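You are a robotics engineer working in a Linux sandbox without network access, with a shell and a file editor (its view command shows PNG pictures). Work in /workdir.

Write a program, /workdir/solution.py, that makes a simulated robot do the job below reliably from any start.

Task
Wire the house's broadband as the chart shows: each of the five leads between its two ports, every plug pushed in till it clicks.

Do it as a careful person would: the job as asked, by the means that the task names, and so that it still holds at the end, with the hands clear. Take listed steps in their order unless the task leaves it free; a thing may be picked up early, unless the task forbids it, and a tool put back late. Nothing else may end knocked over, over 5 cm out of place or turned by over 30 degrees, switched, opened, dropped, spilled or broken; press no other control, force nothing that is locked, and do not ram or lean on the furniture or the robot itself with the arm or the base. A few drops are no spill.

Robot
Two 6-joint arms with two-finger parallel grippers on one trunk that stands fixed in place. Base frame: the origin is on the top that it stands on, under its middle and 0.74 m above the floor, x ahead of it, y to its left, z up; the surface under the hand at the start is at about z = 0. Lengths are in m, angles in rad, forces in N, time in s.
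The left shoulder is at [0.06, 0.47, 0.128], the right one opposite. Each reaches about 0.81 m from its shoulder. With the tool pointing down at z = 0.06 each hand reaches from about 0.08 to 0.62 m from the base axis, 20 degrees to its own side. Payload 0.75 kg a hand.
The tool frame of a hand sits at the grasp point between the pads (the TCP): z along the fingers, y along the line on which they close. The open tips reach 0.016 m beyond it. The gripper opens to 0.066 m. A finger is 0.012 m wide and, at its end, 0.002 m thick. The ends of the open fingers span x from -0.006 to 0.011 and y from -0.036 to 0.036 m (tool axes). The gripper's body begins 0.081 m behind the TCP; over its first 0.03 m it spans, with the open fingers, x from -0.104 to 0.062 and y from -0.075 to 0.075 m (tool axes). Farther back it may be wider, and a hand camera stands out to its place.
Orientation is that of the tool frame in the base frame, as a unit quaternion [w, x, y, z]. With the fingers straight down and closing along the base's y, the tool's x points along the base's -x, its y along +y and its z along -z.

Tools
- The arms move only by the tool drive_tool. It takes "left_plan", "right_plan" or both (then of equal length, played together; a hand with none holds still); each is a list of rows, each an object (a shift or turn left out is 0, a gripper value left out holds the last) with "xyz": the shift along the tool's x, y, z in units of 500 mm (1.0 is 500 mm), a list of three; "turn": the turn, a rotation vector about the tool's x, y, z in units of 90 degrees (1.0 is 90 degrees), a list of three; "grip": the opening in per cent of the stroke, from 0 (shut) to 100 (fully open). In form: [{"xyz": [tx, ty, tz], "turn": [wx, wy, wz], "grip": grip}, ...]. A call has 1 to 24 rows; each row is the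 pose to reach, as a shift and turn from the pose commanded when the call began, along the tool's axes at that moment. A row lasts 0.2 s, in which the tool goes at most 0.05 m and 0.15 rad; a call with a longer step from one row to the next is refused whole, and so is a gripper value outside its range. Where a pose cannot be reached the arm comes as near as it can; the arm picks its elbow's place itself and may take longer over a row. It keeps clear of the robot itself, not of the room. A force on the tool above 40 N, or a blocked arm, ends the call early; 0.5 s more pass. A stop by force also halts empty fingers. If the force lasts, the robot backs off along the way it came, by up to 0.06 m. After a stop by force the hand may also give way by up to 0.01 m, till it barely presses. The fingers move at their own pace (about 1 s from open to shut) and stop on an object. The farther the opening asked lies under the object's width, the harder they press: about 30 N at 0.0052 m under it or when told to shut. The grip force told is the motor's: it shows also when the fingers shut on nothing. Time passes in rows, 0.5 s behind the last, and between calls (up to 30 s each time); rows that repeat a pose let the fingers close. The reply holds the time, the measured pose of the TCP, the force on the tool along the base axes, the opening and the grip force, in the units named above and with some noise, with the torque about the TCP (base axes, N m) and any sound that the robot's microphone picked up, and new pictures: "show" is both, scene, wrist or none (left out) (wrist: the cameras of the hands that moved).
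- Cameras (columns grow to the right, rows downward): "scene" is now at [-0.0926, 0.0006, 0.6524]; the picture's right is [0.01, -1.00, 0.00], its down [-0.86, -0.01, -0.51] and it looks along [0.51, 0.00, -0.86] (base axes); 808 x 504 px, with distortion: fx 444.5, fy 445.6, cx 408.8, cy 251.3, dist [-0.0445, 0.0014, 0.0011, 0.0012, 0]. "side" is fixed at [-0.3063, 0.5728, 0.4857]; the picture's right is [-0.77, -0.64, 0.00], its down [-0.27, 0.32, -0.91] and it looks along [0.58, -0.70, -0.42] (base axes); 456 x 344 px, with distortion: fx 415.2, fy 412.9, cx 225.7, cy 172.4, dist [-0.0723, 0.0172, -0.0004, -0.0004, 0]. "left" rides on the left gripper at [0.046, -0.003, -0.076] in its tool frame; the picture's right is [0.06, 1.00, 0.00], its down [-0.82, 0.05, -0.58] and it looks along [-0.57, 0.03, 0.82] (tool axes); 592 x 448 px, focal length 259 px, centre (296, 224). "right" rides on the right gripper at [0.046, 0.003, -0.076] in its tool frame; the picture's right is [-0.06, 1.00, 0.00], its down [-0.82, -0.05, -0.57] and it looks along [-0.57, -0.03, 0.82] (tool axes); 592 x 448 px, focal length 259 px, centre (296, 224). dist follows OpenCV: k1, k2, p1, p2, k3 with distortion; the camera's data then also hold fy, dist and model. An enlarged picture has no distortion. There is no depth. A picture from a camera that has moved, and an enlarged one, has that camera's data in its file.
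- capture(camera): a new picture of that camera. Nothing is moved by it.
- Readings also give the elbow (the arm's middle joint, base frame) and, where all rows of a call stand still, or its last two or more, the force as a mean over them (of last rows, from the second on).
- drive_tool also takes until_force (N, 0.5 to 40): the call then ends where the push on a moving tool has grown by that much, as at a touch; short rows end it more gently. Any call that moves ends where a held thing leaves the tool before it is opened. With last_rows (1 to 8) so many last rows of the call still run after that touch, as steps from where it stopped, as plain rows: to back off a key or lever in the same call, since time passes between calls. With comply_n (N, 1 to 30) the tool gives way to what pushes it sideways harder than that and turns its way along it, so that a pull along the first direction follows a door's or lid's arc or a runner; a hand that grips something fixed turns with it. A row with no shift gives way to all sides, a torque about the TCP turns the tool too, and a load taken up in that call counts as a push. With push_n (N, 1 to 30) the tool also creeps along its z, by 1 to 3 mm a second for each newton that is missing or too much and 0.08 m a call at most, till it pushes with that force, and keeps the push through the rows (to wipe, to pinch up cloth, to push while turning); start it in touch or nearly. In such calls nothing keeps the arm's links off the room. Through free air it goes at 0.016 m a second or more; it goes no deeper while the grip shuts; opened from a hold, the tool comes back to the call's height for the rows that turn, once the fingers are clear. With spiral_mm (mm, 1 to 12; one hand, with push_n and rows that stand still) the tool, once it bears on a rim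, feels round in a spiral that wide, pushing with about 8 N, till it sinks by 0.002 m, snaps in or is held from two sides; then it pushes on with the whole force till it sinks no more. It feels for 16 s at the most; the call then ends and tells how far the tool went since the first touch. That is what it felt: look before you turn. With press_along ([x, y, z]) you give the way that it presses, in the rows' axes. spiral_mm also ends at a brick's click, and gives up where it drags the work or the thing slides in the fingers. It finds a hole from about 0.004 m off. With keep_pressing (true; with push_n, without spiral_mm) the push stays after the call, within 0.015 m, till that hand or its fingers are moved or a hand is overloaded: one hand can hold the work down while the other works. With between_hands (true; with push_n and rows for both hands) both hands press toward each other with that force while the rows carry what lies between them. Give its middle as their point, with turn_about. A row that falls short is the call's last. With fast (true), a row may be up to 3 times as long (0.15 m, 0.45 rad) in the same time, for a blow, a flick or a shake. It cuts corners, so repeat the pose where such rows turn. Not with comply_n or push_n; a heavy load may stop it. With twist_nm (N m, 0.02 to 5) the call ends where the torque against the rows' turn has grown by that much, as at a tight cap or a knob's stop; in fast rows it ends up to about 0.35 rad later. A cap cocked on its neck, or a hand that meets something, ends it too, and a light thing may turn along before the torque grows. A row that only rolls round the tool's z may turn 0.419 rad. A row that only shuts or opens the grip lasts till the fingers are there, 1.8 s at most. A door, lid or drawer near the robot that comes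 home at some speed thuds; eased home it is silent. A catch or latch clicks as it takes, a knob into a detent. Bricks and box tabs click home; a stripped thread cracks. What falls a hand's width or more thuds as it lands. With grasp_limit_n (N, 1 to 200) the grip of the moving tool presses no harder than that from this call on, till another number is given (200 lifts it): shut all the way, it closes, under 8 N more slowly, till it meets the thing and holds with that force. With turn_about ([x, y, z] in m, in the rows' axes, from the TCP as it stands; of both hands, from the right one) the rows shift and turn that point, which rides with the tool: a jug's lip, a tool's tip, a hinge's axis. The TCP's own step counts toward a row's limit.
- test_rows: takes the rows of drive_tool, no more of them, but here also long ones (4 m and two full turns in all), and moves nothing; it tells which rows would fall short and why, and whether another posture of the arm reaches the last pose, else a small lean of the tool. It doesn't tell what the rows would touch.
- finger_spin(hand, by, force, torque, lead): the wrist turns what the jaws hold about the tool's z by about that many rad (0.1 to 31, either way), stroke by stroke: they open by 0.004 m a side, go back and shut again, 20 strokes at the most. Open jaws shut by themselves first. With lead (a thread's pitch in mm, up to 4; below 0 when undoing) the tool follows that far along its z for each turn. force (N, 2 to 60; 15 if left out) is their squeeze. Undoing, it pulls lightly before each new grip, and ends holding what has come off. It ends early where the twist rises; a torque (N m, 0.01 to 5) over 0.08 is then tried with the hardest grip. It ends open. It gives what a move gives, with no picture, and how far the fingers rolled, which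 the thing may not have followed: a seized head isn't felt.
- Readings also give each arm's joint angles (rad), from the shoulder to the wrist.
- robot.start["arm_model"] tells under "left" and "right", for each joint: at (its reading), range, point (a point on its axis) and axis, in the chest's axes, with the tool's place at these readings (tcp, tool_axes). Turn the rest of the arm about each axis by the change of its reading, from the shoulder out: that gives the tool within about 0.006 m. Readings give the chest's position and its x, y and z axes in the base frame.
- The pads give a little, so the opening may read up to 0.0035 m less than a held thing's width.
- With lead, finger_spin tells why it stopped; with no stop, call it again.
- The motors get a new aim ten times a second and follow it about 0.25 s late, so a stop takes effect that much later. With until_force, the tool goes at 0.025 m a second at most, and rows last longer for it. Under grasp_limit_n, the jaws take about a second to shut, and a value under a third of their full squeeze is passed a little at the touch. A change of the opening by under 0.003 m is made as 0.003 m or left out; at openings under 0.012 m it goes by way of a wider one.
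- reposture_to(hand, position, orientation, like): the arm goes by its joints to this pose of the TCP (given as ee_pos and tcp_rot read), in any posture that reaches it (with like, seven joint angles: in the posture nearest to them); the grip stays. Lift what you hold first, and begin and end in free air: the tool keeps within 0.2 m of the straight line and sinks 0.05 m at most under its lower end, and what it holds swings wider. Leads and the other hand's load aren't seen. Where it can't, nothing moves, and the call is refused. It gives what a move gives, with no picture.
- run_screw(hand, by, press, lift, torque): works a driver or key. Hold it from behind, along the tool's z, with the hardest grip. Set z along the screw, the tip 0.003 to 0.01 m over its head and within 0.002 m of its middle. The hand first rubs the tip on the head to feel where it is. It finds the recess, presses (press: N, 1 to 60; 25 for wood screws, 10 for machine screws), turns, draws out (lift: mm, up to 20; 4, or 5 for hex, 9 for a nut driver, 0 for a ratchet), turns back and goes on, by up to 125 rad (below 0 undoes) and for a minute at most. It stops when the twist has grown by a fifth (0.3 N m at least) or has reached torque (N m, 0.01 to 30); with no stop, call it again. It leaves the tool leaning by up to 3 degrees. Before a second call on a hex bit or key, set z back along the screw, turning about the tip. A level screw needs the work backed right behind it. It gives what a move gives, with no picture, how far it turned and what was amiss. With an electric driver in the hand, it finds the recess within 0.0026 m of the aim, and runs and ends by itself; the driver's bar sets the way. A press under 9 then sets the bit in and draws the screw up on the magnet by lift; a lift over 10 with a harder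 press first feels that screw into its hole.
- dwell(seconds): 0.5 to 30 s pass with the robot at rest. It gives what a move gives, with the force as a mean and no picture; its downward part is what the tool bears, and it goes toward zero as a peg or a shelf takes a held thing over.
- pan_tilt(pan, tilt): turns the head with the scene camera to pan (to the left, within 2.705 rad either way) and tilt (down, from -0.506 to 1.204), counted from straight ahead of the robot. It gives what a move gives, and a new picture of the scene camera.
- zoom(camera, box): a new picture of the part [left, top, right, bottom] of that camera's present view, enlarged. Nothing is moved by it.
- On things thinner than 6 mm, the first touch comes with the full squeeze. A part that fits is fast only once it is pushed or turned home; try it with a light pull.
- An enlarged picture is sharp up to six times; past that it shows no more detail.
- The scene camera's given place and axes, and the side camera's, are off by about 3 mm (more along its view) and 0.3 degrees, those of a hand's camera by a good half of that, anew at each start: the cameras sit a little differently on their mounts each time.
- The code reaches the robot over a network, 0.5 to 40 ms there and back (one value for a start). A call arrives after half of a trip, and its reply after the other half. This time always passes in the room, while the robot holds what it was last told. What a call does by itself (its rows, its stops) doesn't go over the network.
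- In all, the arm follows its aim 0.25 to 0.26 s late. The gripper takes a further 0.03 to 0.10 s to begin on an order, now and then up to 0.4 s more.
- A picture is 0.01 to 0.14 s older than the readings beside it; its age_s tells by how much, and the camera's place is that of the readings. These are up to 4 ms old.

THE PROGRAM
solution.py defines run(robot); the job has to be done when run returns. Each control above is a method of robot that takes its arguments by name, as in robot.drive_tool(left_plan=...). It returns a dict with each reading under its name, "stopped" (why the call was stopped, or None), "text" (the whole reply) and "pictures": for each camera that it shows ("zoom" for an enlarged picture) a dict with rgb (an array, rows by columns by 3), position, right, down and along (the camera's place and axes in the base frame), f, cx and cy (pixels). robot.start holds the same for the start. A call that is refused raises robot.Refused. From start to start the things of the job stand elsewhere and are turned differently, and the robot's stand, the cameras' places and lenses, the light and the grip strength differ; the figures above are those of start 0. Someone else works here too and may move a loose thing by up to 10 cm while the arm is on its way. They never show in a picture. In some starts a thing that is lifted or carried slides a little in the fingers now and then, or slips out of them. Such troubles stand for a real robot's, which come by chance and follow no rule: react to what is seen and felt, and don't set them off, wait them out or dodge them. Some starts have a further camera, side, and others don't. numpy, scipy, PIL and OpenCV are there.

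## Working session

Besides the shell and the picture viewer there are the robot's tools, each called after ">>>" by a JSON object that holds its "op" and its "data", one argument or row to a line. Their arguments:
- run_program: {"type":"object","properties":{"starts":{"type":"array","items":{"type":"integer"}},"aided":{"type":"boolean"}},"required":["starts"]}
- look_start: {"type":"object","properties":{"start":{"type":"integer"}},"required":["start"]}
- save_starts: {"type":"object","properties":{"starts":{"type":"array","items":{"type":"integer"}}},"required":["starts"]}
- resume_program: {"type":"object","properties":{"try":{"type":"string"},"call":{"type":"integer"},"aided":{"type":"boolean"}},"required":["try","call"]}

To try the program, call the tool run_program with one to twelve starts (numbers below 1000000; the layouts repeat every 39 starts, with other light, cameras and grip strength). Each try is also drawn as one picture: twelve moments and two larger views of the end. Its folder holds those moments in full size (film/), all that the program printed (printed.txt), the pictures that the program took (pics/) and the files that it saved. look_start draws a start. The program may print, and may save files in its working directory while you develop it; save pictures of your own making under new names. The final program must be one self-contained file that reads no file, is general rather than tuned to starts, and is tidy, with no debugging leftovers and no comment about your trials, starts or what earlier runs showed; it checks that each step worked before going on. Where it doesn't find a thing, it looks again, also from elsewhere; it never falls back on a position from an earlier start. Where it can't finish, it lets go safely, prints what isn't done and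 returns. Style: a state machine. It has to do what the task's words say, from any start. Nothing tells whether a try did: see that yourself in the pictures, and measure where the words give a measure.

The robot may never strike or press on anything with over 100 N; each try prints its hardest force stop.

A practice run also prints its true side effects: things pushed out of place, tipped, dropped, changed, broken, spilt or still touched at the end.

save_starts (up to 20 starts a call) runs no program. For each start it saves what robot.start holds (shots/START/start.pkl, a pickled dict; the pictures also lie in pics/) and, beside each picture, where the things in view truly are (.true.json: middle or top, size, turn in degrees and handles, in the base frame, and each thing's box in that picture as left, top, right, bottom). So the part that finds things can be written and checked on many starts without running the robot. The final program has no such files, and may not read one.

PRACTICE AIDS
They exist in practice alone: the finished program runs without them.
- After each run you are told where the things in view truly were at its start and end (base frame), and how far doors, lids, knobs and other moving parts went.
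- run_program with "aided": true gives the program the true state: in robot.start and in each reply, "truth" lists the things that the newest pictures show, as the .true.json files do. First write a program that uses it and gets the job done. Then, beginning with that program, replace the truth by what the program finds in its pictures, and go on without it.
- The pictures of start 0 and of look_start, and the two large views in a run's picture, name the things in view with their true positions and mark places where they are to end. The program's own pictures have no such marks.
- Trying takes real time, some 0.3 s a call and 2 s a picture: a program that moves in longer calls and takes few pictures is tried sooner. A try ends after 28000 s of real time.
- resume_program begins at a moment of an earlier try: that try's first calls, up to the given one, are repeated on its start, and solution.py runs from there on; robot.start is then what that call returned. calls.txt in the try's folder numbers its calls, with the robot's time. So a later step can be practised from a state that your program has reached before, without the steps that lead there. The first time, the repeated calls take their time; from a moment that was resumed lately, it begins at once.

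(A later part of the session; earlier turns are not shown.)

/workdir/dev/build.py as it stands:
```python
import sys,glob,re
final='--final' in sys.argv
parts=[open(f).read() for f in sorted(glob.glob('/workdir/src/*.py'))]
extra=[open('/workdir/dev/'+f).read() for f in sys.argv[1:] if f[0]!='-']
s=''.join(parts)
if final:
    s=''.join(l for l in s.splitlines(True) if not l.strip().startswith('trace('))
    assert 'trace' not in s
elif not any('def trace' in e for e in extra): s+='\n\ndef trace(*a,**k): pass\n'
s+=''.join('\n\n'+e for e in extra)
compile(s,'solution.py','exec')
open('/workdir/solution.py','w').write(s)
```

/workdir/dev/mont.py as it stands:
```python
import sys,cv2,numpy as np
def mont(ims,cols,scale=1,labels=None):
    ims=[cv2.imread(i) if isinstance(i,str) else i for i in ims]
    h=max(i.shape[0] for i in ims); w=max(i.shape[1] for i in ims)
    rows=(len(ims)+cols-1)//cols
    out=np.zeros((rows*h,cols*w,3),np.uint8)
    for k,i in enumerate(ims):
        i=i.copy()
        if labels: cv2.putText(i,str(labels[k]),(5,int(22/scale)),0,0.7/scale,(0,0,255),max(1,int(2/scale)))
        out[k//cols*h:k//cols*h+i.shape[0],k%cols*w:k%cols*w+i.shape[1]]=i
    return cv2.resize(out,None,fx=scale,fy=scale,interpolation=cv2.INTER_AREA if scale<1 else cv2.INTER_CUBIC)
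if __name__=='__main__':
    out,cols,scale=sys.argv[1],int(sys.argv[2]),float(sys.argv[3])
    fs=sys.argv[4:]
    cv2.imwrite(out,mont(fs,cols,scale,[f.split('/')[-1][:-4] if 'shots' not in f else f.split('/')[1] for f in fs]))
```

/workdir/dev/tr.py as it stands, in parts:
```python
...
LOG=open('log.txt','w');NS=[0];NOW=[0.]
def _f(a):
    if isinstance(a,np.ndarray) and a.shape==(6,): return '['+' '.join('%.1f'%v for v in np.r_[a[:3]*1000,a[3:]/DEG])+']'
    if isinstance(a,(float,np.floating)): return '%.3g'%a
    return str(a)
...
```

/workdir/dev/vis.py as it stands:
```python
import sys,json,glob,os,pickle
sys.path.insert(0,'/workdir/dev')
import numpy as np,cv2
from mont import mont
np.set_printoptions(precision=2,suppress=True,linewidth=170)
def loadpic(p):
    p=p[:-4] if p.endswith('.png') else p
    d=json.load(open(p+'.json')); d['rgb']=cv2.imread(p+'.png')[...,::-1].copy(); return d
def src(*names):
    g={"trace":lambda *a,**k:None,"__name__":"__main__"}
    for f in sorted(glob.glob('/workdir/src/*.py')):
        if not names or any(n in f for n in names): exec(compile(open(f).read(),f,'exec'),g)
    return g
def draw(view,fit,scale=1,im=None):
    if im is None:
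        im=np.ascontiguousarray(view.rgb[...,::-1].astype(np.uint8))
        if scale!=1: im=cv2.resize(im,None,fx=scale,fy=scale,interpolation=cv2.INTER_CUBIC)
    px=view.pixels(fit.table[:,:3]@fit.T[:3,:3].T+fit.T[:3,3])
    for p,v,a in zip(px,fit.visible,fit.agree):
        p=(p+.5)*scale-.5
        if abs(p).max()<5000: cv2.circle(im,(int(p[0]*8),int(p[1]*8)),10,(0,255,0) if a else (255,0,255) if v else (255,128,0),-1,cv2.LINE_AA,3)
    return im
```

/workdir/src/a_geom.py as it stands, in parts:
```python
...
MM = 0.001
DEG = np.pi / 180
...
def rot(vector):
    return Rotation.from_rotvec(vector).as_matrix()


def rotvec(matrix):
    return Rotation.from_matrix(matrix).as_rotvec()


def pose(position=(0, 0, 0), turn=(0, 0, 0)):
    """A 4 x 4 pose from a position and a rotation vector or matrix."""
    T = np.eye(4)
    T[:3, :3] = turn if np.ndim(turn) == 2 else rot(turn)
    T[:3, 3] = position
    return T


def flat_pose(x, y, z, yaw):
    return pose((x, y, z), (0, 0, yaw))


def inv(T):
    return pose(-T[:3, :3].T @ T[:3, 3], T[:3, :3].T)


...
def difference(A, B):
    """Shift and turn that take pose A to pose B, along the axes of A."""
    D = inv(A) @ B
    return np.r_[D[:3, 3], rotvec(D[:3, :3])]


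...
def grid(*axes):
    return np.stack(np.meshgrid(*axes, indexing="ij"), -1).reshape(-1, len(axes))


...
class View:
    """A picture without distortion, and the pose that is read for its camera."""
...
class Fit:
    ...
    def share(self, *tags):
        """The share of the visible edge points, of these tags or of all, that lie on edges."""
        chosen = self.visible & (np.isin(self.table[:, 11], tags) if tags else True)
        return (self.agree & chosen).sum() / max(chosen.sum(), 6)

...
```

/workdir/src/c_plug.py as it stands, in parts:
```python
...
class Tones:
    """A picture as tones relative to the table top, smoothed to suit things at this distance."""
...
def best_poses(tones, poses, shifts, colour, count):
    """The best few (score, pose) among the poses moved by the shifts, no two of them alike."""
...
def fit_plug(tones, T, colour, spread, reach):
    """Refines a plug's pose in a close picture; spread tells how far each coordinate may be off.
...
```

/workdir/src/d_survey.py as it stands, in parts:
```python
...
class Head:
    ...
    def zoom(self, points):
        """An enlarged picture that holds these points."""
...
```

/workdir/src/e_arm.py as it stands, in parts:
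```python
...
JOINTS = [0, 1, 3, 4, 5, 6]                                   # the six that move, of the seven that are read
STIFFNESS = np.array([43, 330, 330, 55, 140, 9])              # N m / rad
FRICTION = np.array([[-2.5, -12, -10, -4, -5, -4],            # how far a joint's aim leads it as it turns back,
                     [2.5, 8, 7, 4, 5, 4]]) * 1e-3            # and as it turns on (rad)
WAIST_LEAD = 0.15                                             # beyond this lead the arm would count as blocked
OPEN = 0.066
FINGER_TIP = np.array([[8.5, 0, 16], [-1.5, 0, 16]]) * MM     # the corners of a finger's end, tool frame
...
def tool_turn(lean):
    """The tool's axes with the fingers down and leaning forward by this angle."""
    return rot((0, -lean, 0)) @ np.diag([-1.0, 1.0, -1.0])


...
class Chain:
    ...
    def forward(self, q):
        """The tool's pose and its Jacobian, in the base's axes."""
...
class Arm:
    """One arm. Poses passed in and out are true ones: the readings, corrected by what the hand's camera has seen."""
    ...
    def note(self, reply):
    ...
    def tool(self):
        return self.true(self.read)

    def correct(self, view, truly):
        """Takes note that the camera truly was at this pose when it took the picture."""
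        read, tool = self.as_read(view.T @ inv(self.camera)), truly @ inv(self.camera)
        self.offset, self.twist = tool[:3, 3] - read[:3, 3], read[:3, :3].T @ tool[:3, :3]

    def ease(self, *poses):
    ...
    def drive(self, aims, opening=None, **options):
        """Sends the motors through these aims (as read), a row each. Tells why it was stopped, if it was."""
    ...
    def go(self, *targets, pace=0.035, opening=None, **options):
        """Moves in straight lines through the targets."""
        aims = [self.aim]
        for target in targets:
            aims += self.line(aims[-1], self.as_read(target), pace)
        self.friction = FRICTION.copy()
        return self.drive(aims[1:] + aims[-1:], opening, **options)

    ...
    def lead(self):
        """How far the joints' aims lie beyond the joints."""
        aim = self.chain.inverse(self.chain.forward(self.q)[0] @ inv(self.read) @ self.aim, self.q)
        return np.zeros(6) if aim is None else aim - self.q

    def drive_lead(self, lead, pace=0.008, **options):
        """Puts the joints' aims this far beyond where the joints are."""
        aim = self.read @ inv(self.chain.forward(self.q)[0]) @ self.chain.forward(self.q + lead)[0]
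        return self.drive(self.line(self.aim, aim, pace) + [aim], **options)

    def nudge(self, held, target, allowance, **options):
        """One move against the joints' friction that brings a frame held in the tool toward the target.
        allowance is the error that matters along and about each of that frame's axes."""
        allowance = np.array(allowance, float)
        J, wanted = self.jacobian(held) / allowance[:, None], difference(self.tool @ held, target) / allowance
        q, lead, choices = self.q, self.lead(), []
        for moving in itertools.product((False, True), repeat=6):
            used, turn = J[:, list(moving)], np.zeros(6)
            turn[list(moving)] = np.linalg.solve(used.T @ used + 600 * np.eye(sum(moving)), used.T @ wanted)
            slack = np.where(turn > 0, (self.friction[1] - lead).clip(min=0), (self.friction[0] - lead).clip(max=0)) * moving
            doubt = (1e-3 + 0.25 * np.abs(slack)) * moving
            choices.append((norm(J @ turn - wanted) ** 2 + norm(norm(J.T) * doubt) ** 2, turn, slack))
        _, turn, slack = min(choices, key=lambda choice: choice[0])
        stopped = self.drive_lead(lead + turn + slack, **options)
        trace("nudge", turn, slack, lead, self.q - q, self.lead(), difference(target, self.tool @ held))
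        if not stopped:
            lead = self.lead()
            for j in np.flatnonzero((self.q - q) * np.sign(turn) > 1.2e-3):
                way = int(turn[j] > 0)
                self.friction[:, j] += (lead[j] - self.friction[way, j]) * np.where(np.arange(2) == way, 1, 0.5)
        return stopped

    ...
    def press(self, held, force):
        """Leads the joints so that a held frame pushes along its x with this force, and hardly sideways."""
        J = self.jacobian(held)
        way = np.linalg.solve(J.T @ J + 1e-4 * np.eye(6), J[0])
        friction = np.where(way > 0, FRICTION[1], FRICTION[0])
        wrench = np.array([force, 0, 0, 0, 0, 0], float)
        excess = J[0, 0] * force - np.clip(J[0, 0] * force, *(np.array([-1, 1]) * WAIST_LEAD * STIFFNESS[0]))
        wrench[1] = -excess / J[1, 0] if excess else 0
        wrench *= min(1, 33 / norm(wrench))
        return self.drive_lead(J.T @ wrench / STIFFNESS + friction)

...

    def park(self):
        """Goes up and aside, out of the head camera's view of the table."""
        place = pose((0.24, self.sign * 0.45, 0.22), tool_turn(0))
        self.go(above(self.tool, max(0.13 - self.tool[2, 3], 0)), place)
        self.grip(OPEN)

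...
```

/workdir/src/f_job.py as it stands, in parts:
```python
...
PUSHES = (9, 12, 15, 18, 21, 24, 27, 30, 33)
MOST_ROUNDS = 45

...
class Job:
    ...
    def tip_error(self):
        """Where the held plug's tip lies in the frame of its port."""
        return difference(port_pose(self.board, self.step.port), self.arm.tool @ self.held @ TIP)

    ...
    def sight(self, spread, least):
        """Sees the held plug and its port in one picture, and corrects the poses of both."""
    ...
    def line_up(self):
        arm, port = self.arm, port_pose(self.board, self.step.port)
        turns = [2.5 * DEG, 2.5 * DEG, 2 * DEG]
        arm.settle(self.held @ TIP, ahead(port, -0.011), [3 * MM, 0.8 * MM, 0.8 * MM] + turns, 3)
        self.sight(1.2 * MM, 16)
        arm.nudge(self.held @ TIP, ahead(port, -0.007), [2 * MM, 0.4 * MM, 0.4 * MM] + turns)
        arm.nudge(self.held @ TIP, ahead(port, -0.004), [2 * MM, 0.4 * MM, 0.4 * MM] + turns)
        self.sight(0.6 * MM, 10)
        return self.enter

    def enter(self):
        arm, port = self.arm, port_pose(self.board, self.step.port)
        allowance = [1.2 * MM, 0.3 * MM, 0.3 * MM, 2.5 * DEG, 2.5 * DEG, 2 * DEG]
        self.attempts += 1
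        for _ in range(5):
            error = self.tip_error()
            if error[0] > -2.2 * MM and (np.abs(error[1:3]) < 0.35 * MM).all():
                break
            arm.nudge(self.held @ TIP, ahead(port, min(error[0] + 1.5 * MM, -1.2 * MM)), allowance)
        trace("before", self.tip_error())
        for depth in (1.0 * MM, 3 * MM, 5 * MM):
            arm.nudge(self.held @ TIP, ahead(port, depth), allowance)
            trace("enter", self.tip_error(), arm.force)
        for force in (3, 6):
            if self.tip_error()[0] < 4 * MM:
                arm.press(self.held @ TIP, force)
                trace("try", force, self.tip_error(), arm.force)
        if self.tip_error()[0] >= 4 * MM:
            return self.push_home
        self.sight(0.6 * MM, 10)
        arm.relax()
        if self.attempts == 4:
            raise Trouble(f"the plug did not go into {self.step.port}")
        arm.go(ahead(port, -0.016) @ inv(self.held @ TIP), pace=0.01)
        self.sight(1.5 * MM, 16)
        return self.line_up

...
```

```bash
cd /workdir && cat >> dev/vis.py <<'E'
def raw(run,s):
    """the raw zoom picture that an annotated picture was drawn on"""
    a=cv2.imread(glob.glob(f'/workdir/runs/{run}/{s}_*.jpg')[0]);best=None
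    for p in sorted(glob.glob(f'/workdir/runs/{run}/pics/*zoom.png')):
        b=cv2.imread(p)
        if b.shape==a.shape:
            d=np.abs(b[::8,::8].astype(int)-a[::8,::8]).mean()
            if best is None or d<best[0]: best=(d,p)
    return best[1]
E
cat > dev/d1.py <<'E'
from vis import *
G=src();globals().update(G)
for s in('s042','s076','s077','s152','s153'):
    p=raw('013_start0',s);d=loadpic(p);print(s,p,{k:v for k,v in d.items() if k!='rgb'})
E
cd dev; python3 d1.py; grep -E "^ *(4[45][0-9]|46[01])\.[0-9] " ../runs/013_start0/log.txt | cut -c1-220
```

```text
s042 /workdir/runs/013_start0/pics/142_zoom.png {'position': [0.2934, -0.0354, 0.089], 'right': [0.012, 0.9999, -0.0058], 'down': [0.4184, 0.0002, 0.9083], 'along': [0.9082, -0.0134, -0.4183], 'f': 645.7, 'cx': 297.2, 'cy': 490.3, 'age_s': 0.042}
s076 /workdir/runs/013_start0/pics/253_zoom.png {'position': [0.301, 0.1305, 0.0876], 'right': [0.4523, 0.8919, 0.0012], 'down': [0.3569, -0.1822, 0.9162], 'along': [0.8173, -0.4139, -0.4008], 'f': 648.0, 'cx': 352.2, 'cy': 525.0, 'age_s': 0.046}
s077 /workdir/runs/013_start0/pics/256_zoom.png {'position': [0.2828, 0.1323, 0.0758], 'right': [0.4647, 0.8854, 0.0095], 'down': [0.3682, -0.2031, 0.9073], 'along': [0.8053, -0.4181, -0.4204], 'f': 645.7, 'cx': 297.2, 'cy': 331.0, 'age_s': 0.047}
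s152 /workdir/runs/013_start0/pics/492_zoom.png {'position': [0.2985, -0.0746, 0.0982], 'right': [0.3565, 0.9332, 0.0448], 'down': [0.3664, -0.1837, 0.9122], 'along': [0.8595, -0.3088, -0.4074], 'f': 649.3, 'cx': 331.0, 'cy': 560.6, 'age_s': 0.025}
s153 /workdir/runs/013_start0/pics/495_zoom.png {'position': [0.2945, -0.0688, 0.0815], 'right': [0.3855, 0.9222, 0.0309], 'down': [0.3664, -0.1837, 0.9121], 'along': [0.8469, -0.3403, -0.4088], 'f': 648.0, 'cx': 317.2, 'cy': 475.0, 'age_s': 0.042}
440.0 trouble push_home the plug did not click into LAN 3 
440.0 state recover 
444.2 state let_go 
452.2 state survey 
   452.2 survey grey>LINE l 7.1 | grey>WAN l 7.4 | blue>LAN 3 r 7.4 | blue>ROOM 1 r 7.1 | gree>LAN 1 l 7.2 | gree>ROOM 2 r 9.2 | yell>LAN 4 r 6.5 | yell>ROOM 3 r 6.1 | red>LAN 2 l 6.9 | red>ROOM 4 r 6.0 s151
452.2 step red ROOM 4 right False 
452.2 state hover 
   459.4 plug 0.734 False 0.632 [-3.6 1.7 3.7 2.1 2.8 -0.6] s152
459.4 state descend 
      461.5 nudge [-6.4 19.0 -10.0 0.0 0.0 -3.0] [0.0 0.0 -1.8 -0.0 -0.0 0.0] [-2.5 14.3 -8.2 -0.0 2.0 -4.4] [-3.9 20.8 -12.4 -0.8 2.1 -2.3] [-5.4 13.7 -10.2 1.4 2.6 -5.5] [-1.2 0.4 0.1 -0.0 -0.0 -0.1]
   461.5 plug 0.375 False 0.421 [-13.4 0.3 5.0 0.8 -0.6 3.4] s153
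461.5 trouble descend the red plug is not where it was seen 
461.5 state recover 
```

```bash
cd /workdir && cat > dev/d1.py <<'E'
from vis import *
G=src();globals().update(G)
ims=[]
for n,col,c,yaw in((253,'green',(.359,.091),-27),(256,'green',(.359,.091),-27),(492,'red',(.386,-.108),-20),(495,'red',(.386,-.108),-20)):
    v=View(loadpic('/workdir/runs/013_start0/pics/%d_zoom.png'%n))
    P=flat_pose(*c,.006,yaw*DEG)@pose((.0105,0,0));tc=inv(v.T);T=tc@P
    tones=Tones(v,np.median(v.rgb.reshape(-1,3),0),T[2,3])
    ac=np.arange(-25,25.1,1.3)*MM
    for dz in range(-18,19,3):
        sc,T2=best_poses(tones,[T@pose(turn=(0,0,a*DEG)) for a in(-6,0,6)],grid(ac,ac,[dz*MM])@tc[:3,:3].T,col,1)[0]
        fit,ct=fit_plug(tones,T2,col,[5*MM]*3+[5*DEG,5*DEG,6*DEG],4*MM)
        print(n,dz,'%.2f'%sc,ct,'%.2f'%fit.share(),difference(P,v.T@fit.T)[:3]*1000)
E
cd dev; python3 d1.py
```

```text
253 -18 0.81 False 0.56 [ 15.07   0.37 -14.99]
253 -15 0.84 False 0.56 [ 12.95   0.05 -13.11]
253 -12 0.87 True 0.59 [ 7.42  1.28 -7.84]
253 -9 0.89 True 0.67 [ 5.89  1.28 -6.44]
253 -6 0.91 True 0.65 [ 1.8   1.68 -2.67]
253 -3 0.92 True 0.66 [ 1.62  1.7  -2.5 ]
253 0 0.93 True 0.65 [ 0.19  1.91 -1.18]
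253 3 0.87 True 0.64 [-0.28  1.97 -0.73]
253 6 0.86 True 0.69 [-3.33  2.25  2.08]
253 9 0.75 False 0.60 [-10.56   1.73   8.57]
253 12 0.72 False 0.64 [-10.62   3.43   8.81]
253 15 0.66 False 0.42 [-15.79   3.27  14.02]
253 18 0.60 False 0.36 [-19.4    4.94  17.98]
256 -18 0.81 False 0.40 [ 27.87  -0.12 -18.75]
256 -15 0.83 False 0.61 [ 20.17  -0.64 -13.92]
256 -12 0.86 False 0.60 [ 18.92  -1.48 -13.16]
256 -9 0.89 True 0.66 [10.41  0.16 -7.49]
256 -6 0.91 True 0.64 [ 5.92  0.39 -4.55]
256 -3 0.94 True 0.97 [ 2.6   0.09 -2.43]
256 0 0.95 True 0.84 [-2.47  0.43  0.9 ]
256 3 0.88 True 0.83 [-2.55  0.43  0.95]
256 6 0.86 True 0.66 [-7.02  0.71  3.88]
256 9 0.76 False 0.64 [-15.6    1.45   9.47]
256 12 0.72 False 0.60 [-16.26   1.48   9.91]
256 15 0.64 False 0.52 [-22.39   2.01  13.92]
256 18 0.59 False 0.41 [-27.09   0.11  16.89]
492 -18 0.80 False 0.44 [ 21.12   3.14 -16.89]
492 -15 0.85 False 0.64 [ 20.81   1.46 -16.27]
492 -12 0.89 True 0.60 [10.86  3.04 -8.22]
492 -9 0.91 True 0.92 [ 1.14  2.6  -0.42]
492 -6 0.92 True 0.92 [ 0.99  2.6  -0.3 ]
492 -3 0.93 True 0.93 [ 0.82  2.59 -0.17]
492 0 0.94 True 0.94 [ 0.75  2.6  -0.11]
492 3 0.95 True 0.96 [ 0.62  2.6  -0.01]
492 6 0.96 True 0.95 [0.21 2.61 0.31]
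492 9 0.88 True 0.94 [-0.15  2.61  0.6 ]
492 12 0.89 False 0.69 [-10.53   1.84   8.96]
492 15 0.71 False 0.61 [-14.83   1.55  12.47]
492 18 0.67 False 0.53 [-20.77   1.18  17.26]
495 -18 0.58 False 0.49 [ 24.83   0.18 -17.34]
495 -15 0.78 False 0.63 [ 24.59   0.49 -14.68]
495 -12 0.83 False 0.53 [ 18.3    3.09 -10.79]
495 -9 0.83 True 0.63 [10.53  2.65 -5.93]
495 -6 0.90 True 0.94 [0.35 2.59 0.34]
495 -3 0.90 True 0.94 [0.22 2.6  0.42]
495 0 0.92 True 0.94 [0.1  2.6  0.49]
495 3 0.95 True 0.94 [-0.03  2.61  0.57]
495 6 0.96 True 0.94 [-0.16  2.61  0.66]
495 9 0.87 True 0.94 [-0.31  2.62  0.75]
495 12 0.83 False 0.60 [-14.55   3.81   9.58]
495 15 0.68 False 0.58 [-22.91   2.09  14.72]
495 18 0.62 False 0.58 [-25.91   1.87  16.61]
```

```bash
cd /workdir && python3 - <<'E'
p='/workdir/src/e_arm.py';s=open(p).read()
s=s.replace("read[:3, :3].T @ tool[:3, :3]\n","rot(rotvec(read[:3, :3].T @ tool[:3, :3]))\n")
open(p,'w').write(s)
E
cat > dev/t4.py <<'E'
REC=[]
def run(robot):
    for side,y in(('left',.1),('right',-.2)):
        A=Arm(robot,side);A.park()
        T=pose((.36,y,.1),tool_turn(30*DEG));A.go(T)
        def st(w):
            q=np.array(A.reply[side+'_joint angles'])[JOINTS]
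            REC.append(dict(side=side,w=w,aim=A.aim,read=A.read,q=q,F=A.force,M=np.array(A.reply[side+'_wrist_torque']),t=A.reply['time_s']))
            print(w,(q-q0)*1000,np.round(A.lead()*1000,1),_f(difference(A.aim,A.read)),file=LOG)
        q0=np.array(A.reply[side+'_joint angles'])[JOINTS]
        for k in range(6): A.drive([A.aim]);st('still')
        for k in range(3): A.note(robot.dwell(seconds=1.0));st('dwell')
        for k in range(14): A.drive([pose((.001,0,0))@A.aim]);st('x1')
        for k in range(8): A.drive([pose((.002*j/4,0,0))@A.aim for j in(1,2,3,4,4,4)]);st('x2slow')
        for k in range(8): A.drive([pose((0,.0005,0))@A.aim]);st('y.5')
        for k in range(8): A.drive([pose((0,0,.001))@A.aim]);st('z1')
        for k in range(8): A.drive([A.aim@pose(turn=(0,0,.005))]);st('roll')
        A.park()
    pickle.dump(REC,open('rec.pkl','wb'))
E
python3 dev/build.py tr.py t4.py
```

```text
(no output)
```

>>> {"op": "run_program", "data": {
  "starts": [0]
}}

```text
start 0: the program ran to its end; ended at 123 s after 120 calls; force stops 0; side effects: none; picture: runs/014_start0/film.png
truly, at the start (base frame, m): grey lead middle [0.264, 0.288, 0.003]; grey plug middle [0.388, 0.25, 0.006], turned -123.0 degrees; grey plug middle [0.349, 0.19, 0.006], turned -123.0 degrees; blue lead middle [0.191, -0.079, 0.004]; blue plug middle [0.323, -0.053, 0.006], turned -94.0 degrees; blue plug middle [0.306, -0.123, 0.006], turned -90.0 degrees; green lead middle [0.232, 0.116, 0.003]; green plug middle [0.359, 0.091, 0.006], turned -117.0 degrees; green plug middle [0.326, 0.027, 0.006], turned -117.0 degrees; yellow lead middle [0.129, -0.194, 0.003]; yellow plug middle [0.258, -0.195, 0.006], turned -106.0 degrees; yellow plug middle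 [0.238, -0.264, 0.006], turned -107.0 degrees; red lead middle [0.246, -0.072, 0.003]; red plug middle [0.37, -0.037, 0.006], turned -91.0 degrees; red plug middle [0.37, -0.109, 0.006], turned -91.0 degrees; wiring chart middle [0.642, -0.084, 0.173], turned -90.0 degrees
truly, at the end (base frame, m): grey lead middle [0.264, 0.288, 0.003]; grey plug middle [0.388, 0.25, 0.006], turned -123.0 degrees; grey plug middle [0.349, 0.19, 0.006], turned -123.0 degrees; blue lead middle [0.191, -0.079, 0.004]; blue plug middle [0.323, -0.053, 0.006], turned -94.0 degrees; blue plug middle [0.306, -0.123, 0.006], turned -90.0 degrees; green lead middle [0.232, 0.116, 0.003]; green plug middle [0.359, 0.091, 0.006], turned -117.0 degrees; green plug middle [0.326, 0.027, 0.006], turned -117.0 degrees; yellow lead middle [0.129, -0.194, 0.003]; yellow plug middle [0.258, -0.195, 0.006], turned -106.0 degrees; yellow plug middle [0.238, -0.264, 0.006], turned -107.0 degrees; red lead middle [0.246, -0.072, 0.003]; red plug middle [0.37, -0.037, 0.006], turned -91.0 degrees; red plug middle [0.37, -0.109, 0.006], turned -91.0 degrees
```

```bash
cd /workdir && sed 's/  */ /g' runs/014_start0/log.txt | head -55; sed 's/  */ /g' runs/014_start0/log.txt | sed -n '56,80p'
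```

```text
still [2. 0. 0. 0. 0. 0.] [ 3.7 15. -12.1 -5.9 -1. 1.5] [-0.4 3.9 -2.8 0.0 0.2 -0.4]
still [2. 0. 0. 0. 0. 0.] [ 3.7 15. -12.1 -5.9 -1. 1.5] [-0.4 3.9 -2.8 0.0 0.2 -0.4]
still [2. 0. 0. 0. 0. 0.] [ 3.7 15. -12.1 -5.9 -1. 1.5] [-0.4 3.9 -2.8 0.0 0.2 -0.4]
still [2. 0. 0. 0. 0. 0.] [ 3.7 15. -12.1 -5.9 -1. 1.5] [-0.4 3.9 -2.8 0.0 0.2 -0.4]
still [2. 0. 0. 0. 0. 0.] [ 3.7 15. -12.1 -5.9 -1. 1.5] [-0.4 3.9 -2.8 0.0 0.2 -0.4]
still [2. 0. 0. 0. 0. 0.] [ 3.7 15. -12.1 -5.9 -1. 1.5] [-0.4 3.9 -2.8 0.0 0.2 -0.4]
dwell [2. 0. 0. 0. 0. 0.] [ 3.7 15. -12.1 -5.9 -1. 1.5] [-0.4 3.9 -2.8 0.0 0.2 -0.4]
dwell [2. 0. 0. 0. 0. 0.] [ 3.7 15. -12.1 -5.9 -1. 1.5] [-0.4 3.9 -2.8 0.0 0.2 -0.4]
dwell [2. 0. 0. 0. 0. 0.] [ 3.7 15. -12.1 -5.9 -1. 1.5] [-0.4 3.9 -2.8 0.0 0.2 -0.4]
x1 [2. 0. 0. 0. 0. 0.] [ 1.6 16.4 -14.3 -5.3 -1.3 -0.9] [0.4 3.9 -3.3 0.0 0.2 -0.4]
x1 [ 2. 7. -7. 0. -1. 0.] [ -1.1 10.9 -10.3 -4.5 -0.9 -2.5] [1.4 2.1 -2.4 0.1 0.2 -0.3]
x1 [ 2. 7. -7. 0. -1. 0.] [ -3.4 11.8 -11.7 -3.9 -2.1 -7. ] [2.2 2.0 -2.9 0.0 0.2 -0.4]
x1 [ -4. 7. -11. 0. -1. -7.] [ -0.8 13.4 -11.5 -2.7 -1.4 -2.7] [0.8 2.6 -3.1 0.1 0.1 -0.3]
x1 [ -4. 13. -12. 0. -3. -7.] [ -1.4 10.6 -11.3 -1.7 0.5 -4.9] [1.3 2.1 -2.1 0.1 0.1 -0.3]
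x1 [ -5. 13. -14. 0. -3. -9.] [ -2.1 11.7 -12.3 -1.8 0.5 -3.5] [1.6 2.1 -2.5 0.1 0.1 -0.1]
x1 [ -7. 14. -16. 0. -5. -9.] [ -2.1 10.6 -12.9 -3.5 1.5 -3.2] [2.2 2.0 -2.0 0.1 0.2 -0.1]
x1 [-11. 16. -16. 0. -8. -11.] [ -3. 10. -15.3 0.2 3.5 -9.3] [2.6 2.1 -1.4 0.1 0.1 -0.3]
x1 [-11. 18. -19. 0. -8. -12.] [ -3.8 9.7 -12.5 -1.3 3.5 -6.7] [2.4 1.1 -2.0 0.2 0.1 -0.2]
x1 [-14. 20. -21. 0. -8. -16.] [ -2.2 9.9 -13.2 -0.8 2.8 -5.4] [2.1 1.9 -1.6 0.1 0.1 -0.1]
x1 [-14. 20. -23. 0. -8. -18.] [ -4. 11.1 -14.4 1.6 2.8 -6.4] [2.3 1.7 -2.2 0.1 -0.0 -0.0]
x1 [-18. 21. -26. 0. -8. -21.] [ -2.9 10.7 -13.7 1.4 3.1 -5.1] [1.9 1.8 -2.0 0.1 -0.0 -0.0]
x1 [-18. 21. -26. 0. -8. -23.] [ -4.4 11.6 -14.8 1.7 2.5 -6.7] [2.4 1.7 -2.4 0.1 -0.0 -0.0]
x1 [-21. 25. -30. 2. -8. -26.] [ -4.1 10.3 -13.1 1.6 1.9 -8.2] [2.2 1.5 -2.2 0.1 -0.0 -0.1]
x2slow [-26. 28. -35. 2. -8. -32.] [ -1.1 9.8 -14.6 0.2 2.6 -5.1] [2.0 2.6 -1.2 -0.0 0.1 -0.1]
x2slow [-28. 34. -45. 6. -10. -37.] [-4.1 8.1 -9.1 0.4 2.2 -7.1] [1.8 0.4 -2.2 0.2 -0.0 -0.2]
x2slow [-35. 34. -45. 7. -10. -42.] [ -1.8 10.2 -11.7 -1.5 1.4 -3.7] [1.6 1.8 -2.1 0.1 0.1 -0.1]
x2slow [-39. 41. -56. 9. -10. -51.] [-1.5 7.6 -6.5 -3.1 1.2 -2. ] [0.9 0.6 -2.0 0.2 0.1 -0.2]
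x2slow [-44. 41. -56. 11. -10. -54.] [ -1.3 9.7 -11.6 -1.4 2. -3.6] [1.5 1.8 -1.8 0.1 0.1 -0.1]
x2slow [-47. 42. -59. 11. -10. -59.] [ 0.2 11.6 -15. -1.2 3.9 -3.1] [1.4 2.7 -1.6 0.1 0.1 -0.1]
x2slow [-49. 42. -59. 11. -10. -59.] [ -3.7 14.3 -19.3 0.1 3.4 -7.8] [3.0 2.6 -2.6 0.1 0.1 -0.1]
x2slow [-51. 49. -65. 13. -14. -63.] [ -4.8 12.5 -19.4 1. 4.5 -10.1] [3.7 2.1 -2.0 0.1 0.1 -0.1]
y.5 [-51. 49. -65. 13. -14. -63.] [ -5.4 11.2 -17.4 0.8 3.6 -10.2] [3.7 1.6 -2.0 0.1 0.1 -0.1]
y.5 [-52. 49. -65. 13. -15. -63.] [ -5. 9.3 -13.9 0.4 2. -10.9] [3.2 1.2 -1.9 0.1 0.1 -0.3]
y.5 [-54. 49. -65. 13. -15. -66.] [ -3.4 7.6 -12.4 -0. 3.4 -7.5] [2.7 1.1 -1.2 0.1 0.1 -0.1]
y.5 [-56. 49. -65. 13. -15. -66.] [ -3.1 6.6 -10.8 -0.3 3.1 -6.8] [2.4 0.9 -1.0 0.1 0.1 -0.1]
y.5 [-56. 49. -65. 13. -15. -68.] [-2.9 5.5 -8.7 -0.7 2.3 -5.9] [2.1 0.6 -1.0 0.1 0.1 -0.1]
y.5 [-58. 49. -65. 13. -15. -68.] [-1.9 4.2 -6. -3.7 1. -2.7] [1.8 0.4 -0.8 0.1 0.2 -0.1]
y.5 [-59. 49. -65. 13. -17. -70.] [-0.4 2.6 -4.5 -1.6 2.4 -2.7] [0.9 0.4 -0.2 0.1 0.1 -0.1]
y.5 [-59. 49. -65. 13. -17. -70.] [-1. 1.3 -2.5 -1.8 1.5 -2.8] [0.9 -0.1 -0.2 0.1 0.1 -0.1]
z1 [-59. 49. -65. 14. -17. -72.] [-0.4 0. -3.8 -3.4 3.9 -0.5] [1.6 -0.1 0.7 0.1 0.2 -0.0]
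z1 [-59. 49. -65. 16. -17. -75.] [-1. -0.9 -6.3 -2.2 7.1 -1.2] [2.4 -0.2 1.5 0.1 0.2 0.1]
z1 [-59. 49. -65. 16. -17. -75.] [-1. -2.2 -8. -1.1 9.6 -3.1] [2.9 -0.2 2.4 0.1 0.2 0.1]
z1 [-59. 49. -65. 16. -15. -77.] [-0.6 -4.1 -7.7 -2.1 6.8 -1.8] [3.5 0.4 3.2 -0.1 0.3 0.1]
z1 [-59. 49. -66. 20. -10. -82.] [-0.3 -4.7 -8. -3.7 5.7 1.5] [3.9 0.7 3.5 -0.2 0.5 0.3]
z1 [-59. 49. -68. 20. -8. -82.] [-0.4 -6.8 -8.2 -1.9 5.3 -2.1] [4.3 0.9 4.4 -0.3 0.5 0.2]
z1 [-59. 49. -68. 20. -7. -82.] [ -0.7 -7.6 -10.9 -0.6 8.2 -4.6] [5.0 1.0 5.3 -0.3 0.5 0.2]
z1 [-59. 49. -68. 21. -3. -86.] [ -1.3 -8.7 -13.2 -0.3 7. -3.7] [6.2 1.6 6.1 -0.5 0.6 0.4]
roll [-59. 49. -68. 21. -3. -86.] [ -0.7 -8.6 -12.7 -2.9 6.2 -6.5] [6.3 1.7 6.1 -0.5 0.7 0.1]
roll [ -59. 49. -68. 27. -1. -100.] [ -0.6 -9.4 -11.7 -7.7 4. 4.1] [7.1 1.6 6.2 -0.5 0.9 0.5]
roll [ -59. 49. -68. 27. -1. -100.] [ -0.6 -9.4 -11.7 -7.7 4.1 -0.9] [7.1 1.6 6.2 -0.5 0.9 0.2]
roll [ -59. 49. -68. 23. 2. -100.] [ -0.8 -9.4 -11.4 -4.2 0.6 -7. ] [6.7 2.3 6.1 -0.8 0.8 0.0]
roll [ -59. 49. -68. 21. 2. -107.] [ -0.6 -7.8 -14.3 -1.6 4.5 -6.2] [6.5 2.3 6.1 -0.6 0.7 0.2]
roll [ -59. 49. -68. 21. 2. -107.] [ -0.6 -7.8 -14.3 -1.6 4.5 -11.2] [6.5 2.3 6.1 -0.6 0.7 -0.1]
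roll [ -59. 49. -68. 21. 2. -114.] [ -0.8 -9.3 -11.7 -1. 1.2 -9.4] [6.3 2.3 6.1 -0.8 0.7 -0.0]
roll [ -59. 49. -70. 25. 4. -128.] [ -1. -8.4 -11.1 -4.6 0.2 0.3] [6.6 2.0 5.6 -0.7 0.8 0.4]
still [ 2. 1. 0. -7. 0. 3.] [ -0.3 13.2 -10.2 0.7 -7.3 -2.4] [0.9 -3.7 -2.6 0.3 -0.0 0.2]
still [ 2. 1. 0. -7. 0. 3.] [ -0.3 13.2 -10.2 0.7 -7.3 -2.4] [0.9 -3.7 -2.6 0.3 -0.0 0.2]
still [ 2. 1. 0. -7. 0. 3.] [ -0.3 13.4 -10.1 0.5 -7.6 -2.1] [0.9 -3.7 -2.7 0.3 -0.0 0.2]
still [ 2. 1. 0. -7. 0. 3.] [ -0.3 13.4 -10.1 0.5 -7.6 -2.1] [0.9 -3.7 -2.7 0.3 -0.0 0.2]
still [ 2. 1. 0. -7. 0. 3.] [ -0.3 13.4 -10.1 0.5 -7.6 -2.1] [0.9 -3.7 -2.7 0.3 -0.0 0.2]
still [ 2. 1. 0. -7. 0. 3.] [ -0.3 13.4 -10.1 0.5 -7.6 -2.1] [0.9 -3.7 -2.7 0.3 -0.0 0.2]
dwell [ 2. 1. 0. -7. 0. 3.] [ -0.3 13.4 -10.1 0.5 -7.6 -2.1] [0.9 -3.7 -2.7 0.3 -0.0 0.2]
dwell [ 2. 1. 0. -7. 0. 3.] [ -0.3 13.4 -10.1 0.5 -7.6 -2.1] [0.9 -3.7 -2.7 0.3 -0.0 0.2]
dwell [ 2. 1. 0. -7. 0. 3.] [ -0.3 13.4 -10.1 0.5 -7.6 -2.1] [0.9 -3.7 -2.7 0.3 -0.0 0.2]
x1 [ 2. 3. -4. -7. 0. 3.] [ -2.9 13.8 -11.3 3.3 -5.7 -7.1] [1.3 -3.0 -2.9 0.2 -0.1 0.2]
x1 [ 0. 5. -5. -7. 0. 0.] [-4.9 12.4 -8.8 3.6 -9. -6.2] [1.4 -2.4 -3.2 0.3 -0.1 0.1]
x1 [-2. 10. -9. -7. -4. -2.] [-5. 9.9 -9.8 5.4 -5.5 -7. ] [1.8 -2.1 -2.2 0.2 -0.1 -0.1]
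x1 [ -3. 12. -11. -7. -4. -4.] [-5.1 9.6 -9.5 5.6 -6.1 -9.2] [1.8 -2.1 -2.2 0.3 -0.1 0.1]
x1 [ -9. 15. -12. -7. -7. -9.] [-3.1 7.3 -7.7 6.3 -6.6 -7.6] [1.2 -2.4 -1.5 0.4 -0.1 0.0]
x1 [-10. 17. -16. -7. -7. -9.] [-3.1 6.5 -8.6 7.2 -5.2 -8.9] [1.5 -2.4 -1.1 0.4 -0.1 0.0]
x1 [-12. 19. -19. -7. -7. -12.] [-3.8 9.5 -9.2 7.6 -2.6 -8. ] [1.0 -1.8 -2.1 0.1 -0.3 -0.0]
x1 [-12. 22. -19. -7. -7. -12.] [ -6.5 6.4 -9.6 8.3 -5.3 -11.1] [2.5 -1.7 -1.3 0.3 -0.1 -0.1]
x1 [-17. 22. -25. -5. -7. -19.] [-1.8 7.9 -9.1 9. -2.7 -9.1] [0.6 -2.5 -1.3 0.3 -0.3 0.1]
x1 [-21. 26. -28. -3. -9. -23.] [-1.5 6.8 -6.5 8.2 -3.8 -7.8] [0.1 -2.1 -1.4 0.3 -0.3 0.1]
x1 [-24. 28. -32. -3. -9. -26.] [-1.8 6.1 -5.2 8. -4.4 -7.7] [0.0 -1.8 -1.4 0.3 -0.3 0.1]
x1 [-26. 31. -35. -1. -9. -30.] [-1.1 6. -4. 7. -4.5 -4. ] [-0.4 -1.7 -1.5 0.2 -0.3 -0.1]
x1 [-26. 31. -35. -1. -9. -30.] [-3.4 7.9 -6.4 7.8 -5.1 -6.8] [0.5 -1.7 -2.0 0.2 -0.3 -0.1]
x1 [-30. 31. -37. 0. -11. -35.] [-1.5 9.5 -8.2 7.5 -4. -5. ] [0.2 -2.5 -2.0 0.2 -0.3 -0.1]
x2slow [-33. 33. -40. 0. -11. -40.] [-2.4 11. -9.4 7.6 -4.7 -5.7] [0.6 -2.6 -2.4 0.2 -0.3 -0.1]
x2slow [-38. 38. -47. 4. -13. -47.] [-2.4 7.5 -6.1 7.9 -5.1 -7.9] [0.2 -1.9 -1.8 0.3 -0.3 0.1]
```

```bash
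cd /workdir && python3 - <<'E'
p='/workdir/src/e_arm.py';s=open(p).read()
old=s[s.index("    def drive_lead("):s.index("    def nudge(")]
new='''    def drive_lead(self, lead, pace=0.015, **options):
        """Puts the joints' aims this far beyond where the joints are."""
        start, onto_reading = self.lead(), self.read @ inv(self.chain.forward(self.q)[0])
        rows = int(np.abs(lead - start).max() / pace) + 1
        aims = [onto_reading @ self.chain.forward(self.q + part)[0] for part in np.linspace(start, lead, rows + 1)[1:]]
        return self.drive(aims + aims[-1:], **options)

'''
s=s.replace(old,new)
old=s[s.index("        wrench = np.array([force"):s.index("    def park(")]
new='''        return self.drive_lead(J[0] * force / STIFFNESS + friction * np.sign(force), comply_n=30)

    def relax(self):
        """Takes the push off."""
        return self.drive_lead(FRICTION.mean(0), 0.03)

'''
s=s.replace(old,new)
s=s.replace("WAIST_LEAD = 0.15                                             # beyond this lead the arm would count as blocked\n","")
open(p,'w').write(s)
p='/workdir/src/f_job.py';s=open(p).read()
s=s.replace("turns = [2.5 * DEG, 2.5 * DEG, 2 * DEG]","turns = [0.6 * DEG, 1.2 * DEG, 1 * DEG]")
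s=s.replace("allowance = [1.2 * MM, 0.3 * MM, 0.3 * MM, 2.5 * DEG, 2.5 * DEG, 2 * DEG]","allowance = [1.2 * MM, 0.4 * MM, 0.4 * MM, 0.6 * DEG, 1.2 * DEG, 1 * DEG]")
s=s.replace("(np.abs(error[1:3]) < 0.35 * MM).all()","(np.abs(error[1:3]) < 0.6 * MM).all()")
s=s.replace("""        for force in (3, 6):
            if self.tip_error()[0] < 4 * MM:""","""        for force in (3, 6, 9):
            if self.tip_error()[0] < 4 * MM:""")
s=s.replace("""        self.sight(0.6 * MM, 10)
        arm.relax()
""","""        arm.relax()
""")
s=s.replace("MOST_ROUNDS = 45","MOST_ROUNDS = 14")
open(p,'w').write(s)
E
python3 dev/build.py tr.py
```

```text
(no output)
```

>>> {"op": "run_program", "data": {
  "starts": [0]
}}

```text
start 0: the program ran to its end; ended at 758 s after 625 calls; force stops 5, the hardest at 59 N; side effects: none; picture: runs/015_start0/film.png
truly, at the start (base frame, m): grey lead middle [0.264, 0.288, 0.003]; grey plug middle [0.388, 0.25, 0.006], turned -123.0 degrees; grey plug middle [0.349, 0.19, 0.006], turned -123.0 degrees; blue lead middle [0.191, -0.079, 0.004]; blue plug middle [0.323, -0.053, 0.006], turned -94.0 degrees; blue plug middle [0.306, -0.123, 0.006], turned -90.0 degrees; green lead middle [0.232, 0.116, 0.003]; green plug middle [0.359, 0.091, 0.006], turned -117.0 degrees; green plug middle [0.326, 0.027, 0.006], turned -117.0 degrees; yellow lead middle [0.129, -0.194, 0.003]; yellow plug middle [0.258, -0.195, 0.006], turned -106.0 degrees; yellow plug middle [0.238, -0.264, 0.006], turned -107.0 degrees; red lead middle [0.246, -0.072, 0.003]; red plug middle [0.37, -0.037, 0.006], turned -91.0 degrees; red plug middle [0.37, -0.109, 0.006], turned -91.0 degrees; wiring chart middle [0.642, -0.084, 0.173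], turned -90.0 degrees
truly, at the end (base frame, m): grey lead middle [0.297, 0.102, 0.019]; grey plug middle [0.424, 0.185, 0.054], turned -90.0 degrees; grey plug middle [0.395, -0.024, 0.008], turned -116.0 degrees; blue lead middle [0.28, -0.121, 0.015]; blue plug middle [0.365, -0.026, 0.019], turned -66.0 degrees; blue plug middle [0.424, -0.162, 0.054], turned -90.0 degrees; green lead middle [0.28, -0.051, 0.017]; green plug middle [0.424, 0.038, 0.054], turned -90.0 degrees; green plug middle [0.334, -0.213, 0.007], turned -127.0 degrees; yellow lead middle [0.205, -0.278, 0.003]; yellow plug middle [0.274, -0.178, 0.006], turned -60.0 degrees; yellow plug middle [0.342, -0.242, 0.007], turned -62.0 degrees; red lead middle [0.24, -0.156, 0.005]; red plug middle [0.351, -0.018, 0.006], turned -51.0 degrees; red plug middle [0.338, -0.297, 0.009], turned -118.0 degrees
line_up: the plug does not sit in the fingers as it should
push_home: the plug did not click into LAN 2
push_home: the plug did not click into LAN 1
push_home: the plug did not click into ROOM 1
descend: the fingers did not get down beside the plug
push_home: the plug did not click into ROOM 4
push_home: the plug did not click into ROOM 3
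push_home: the plug did not click into LAN 2
push_home: the plug did not click into LAN 3
push_home: the plug did not click into ROOM 2
carry: ROOM 2 is not in sight
survey: too many tries
Not done: the grey lead is not in WAN.
Not done: the blue lead is not in LAN 3.
Not done: the green lead is not in ROOM 2.
Not done: the yellow lead is not in LAN 4.
Not done: the yellow lead is not in ROOM 3.
Not done: the red lead is not in ROOM 4.
Not done: the red lead is not in LAN 2.
```

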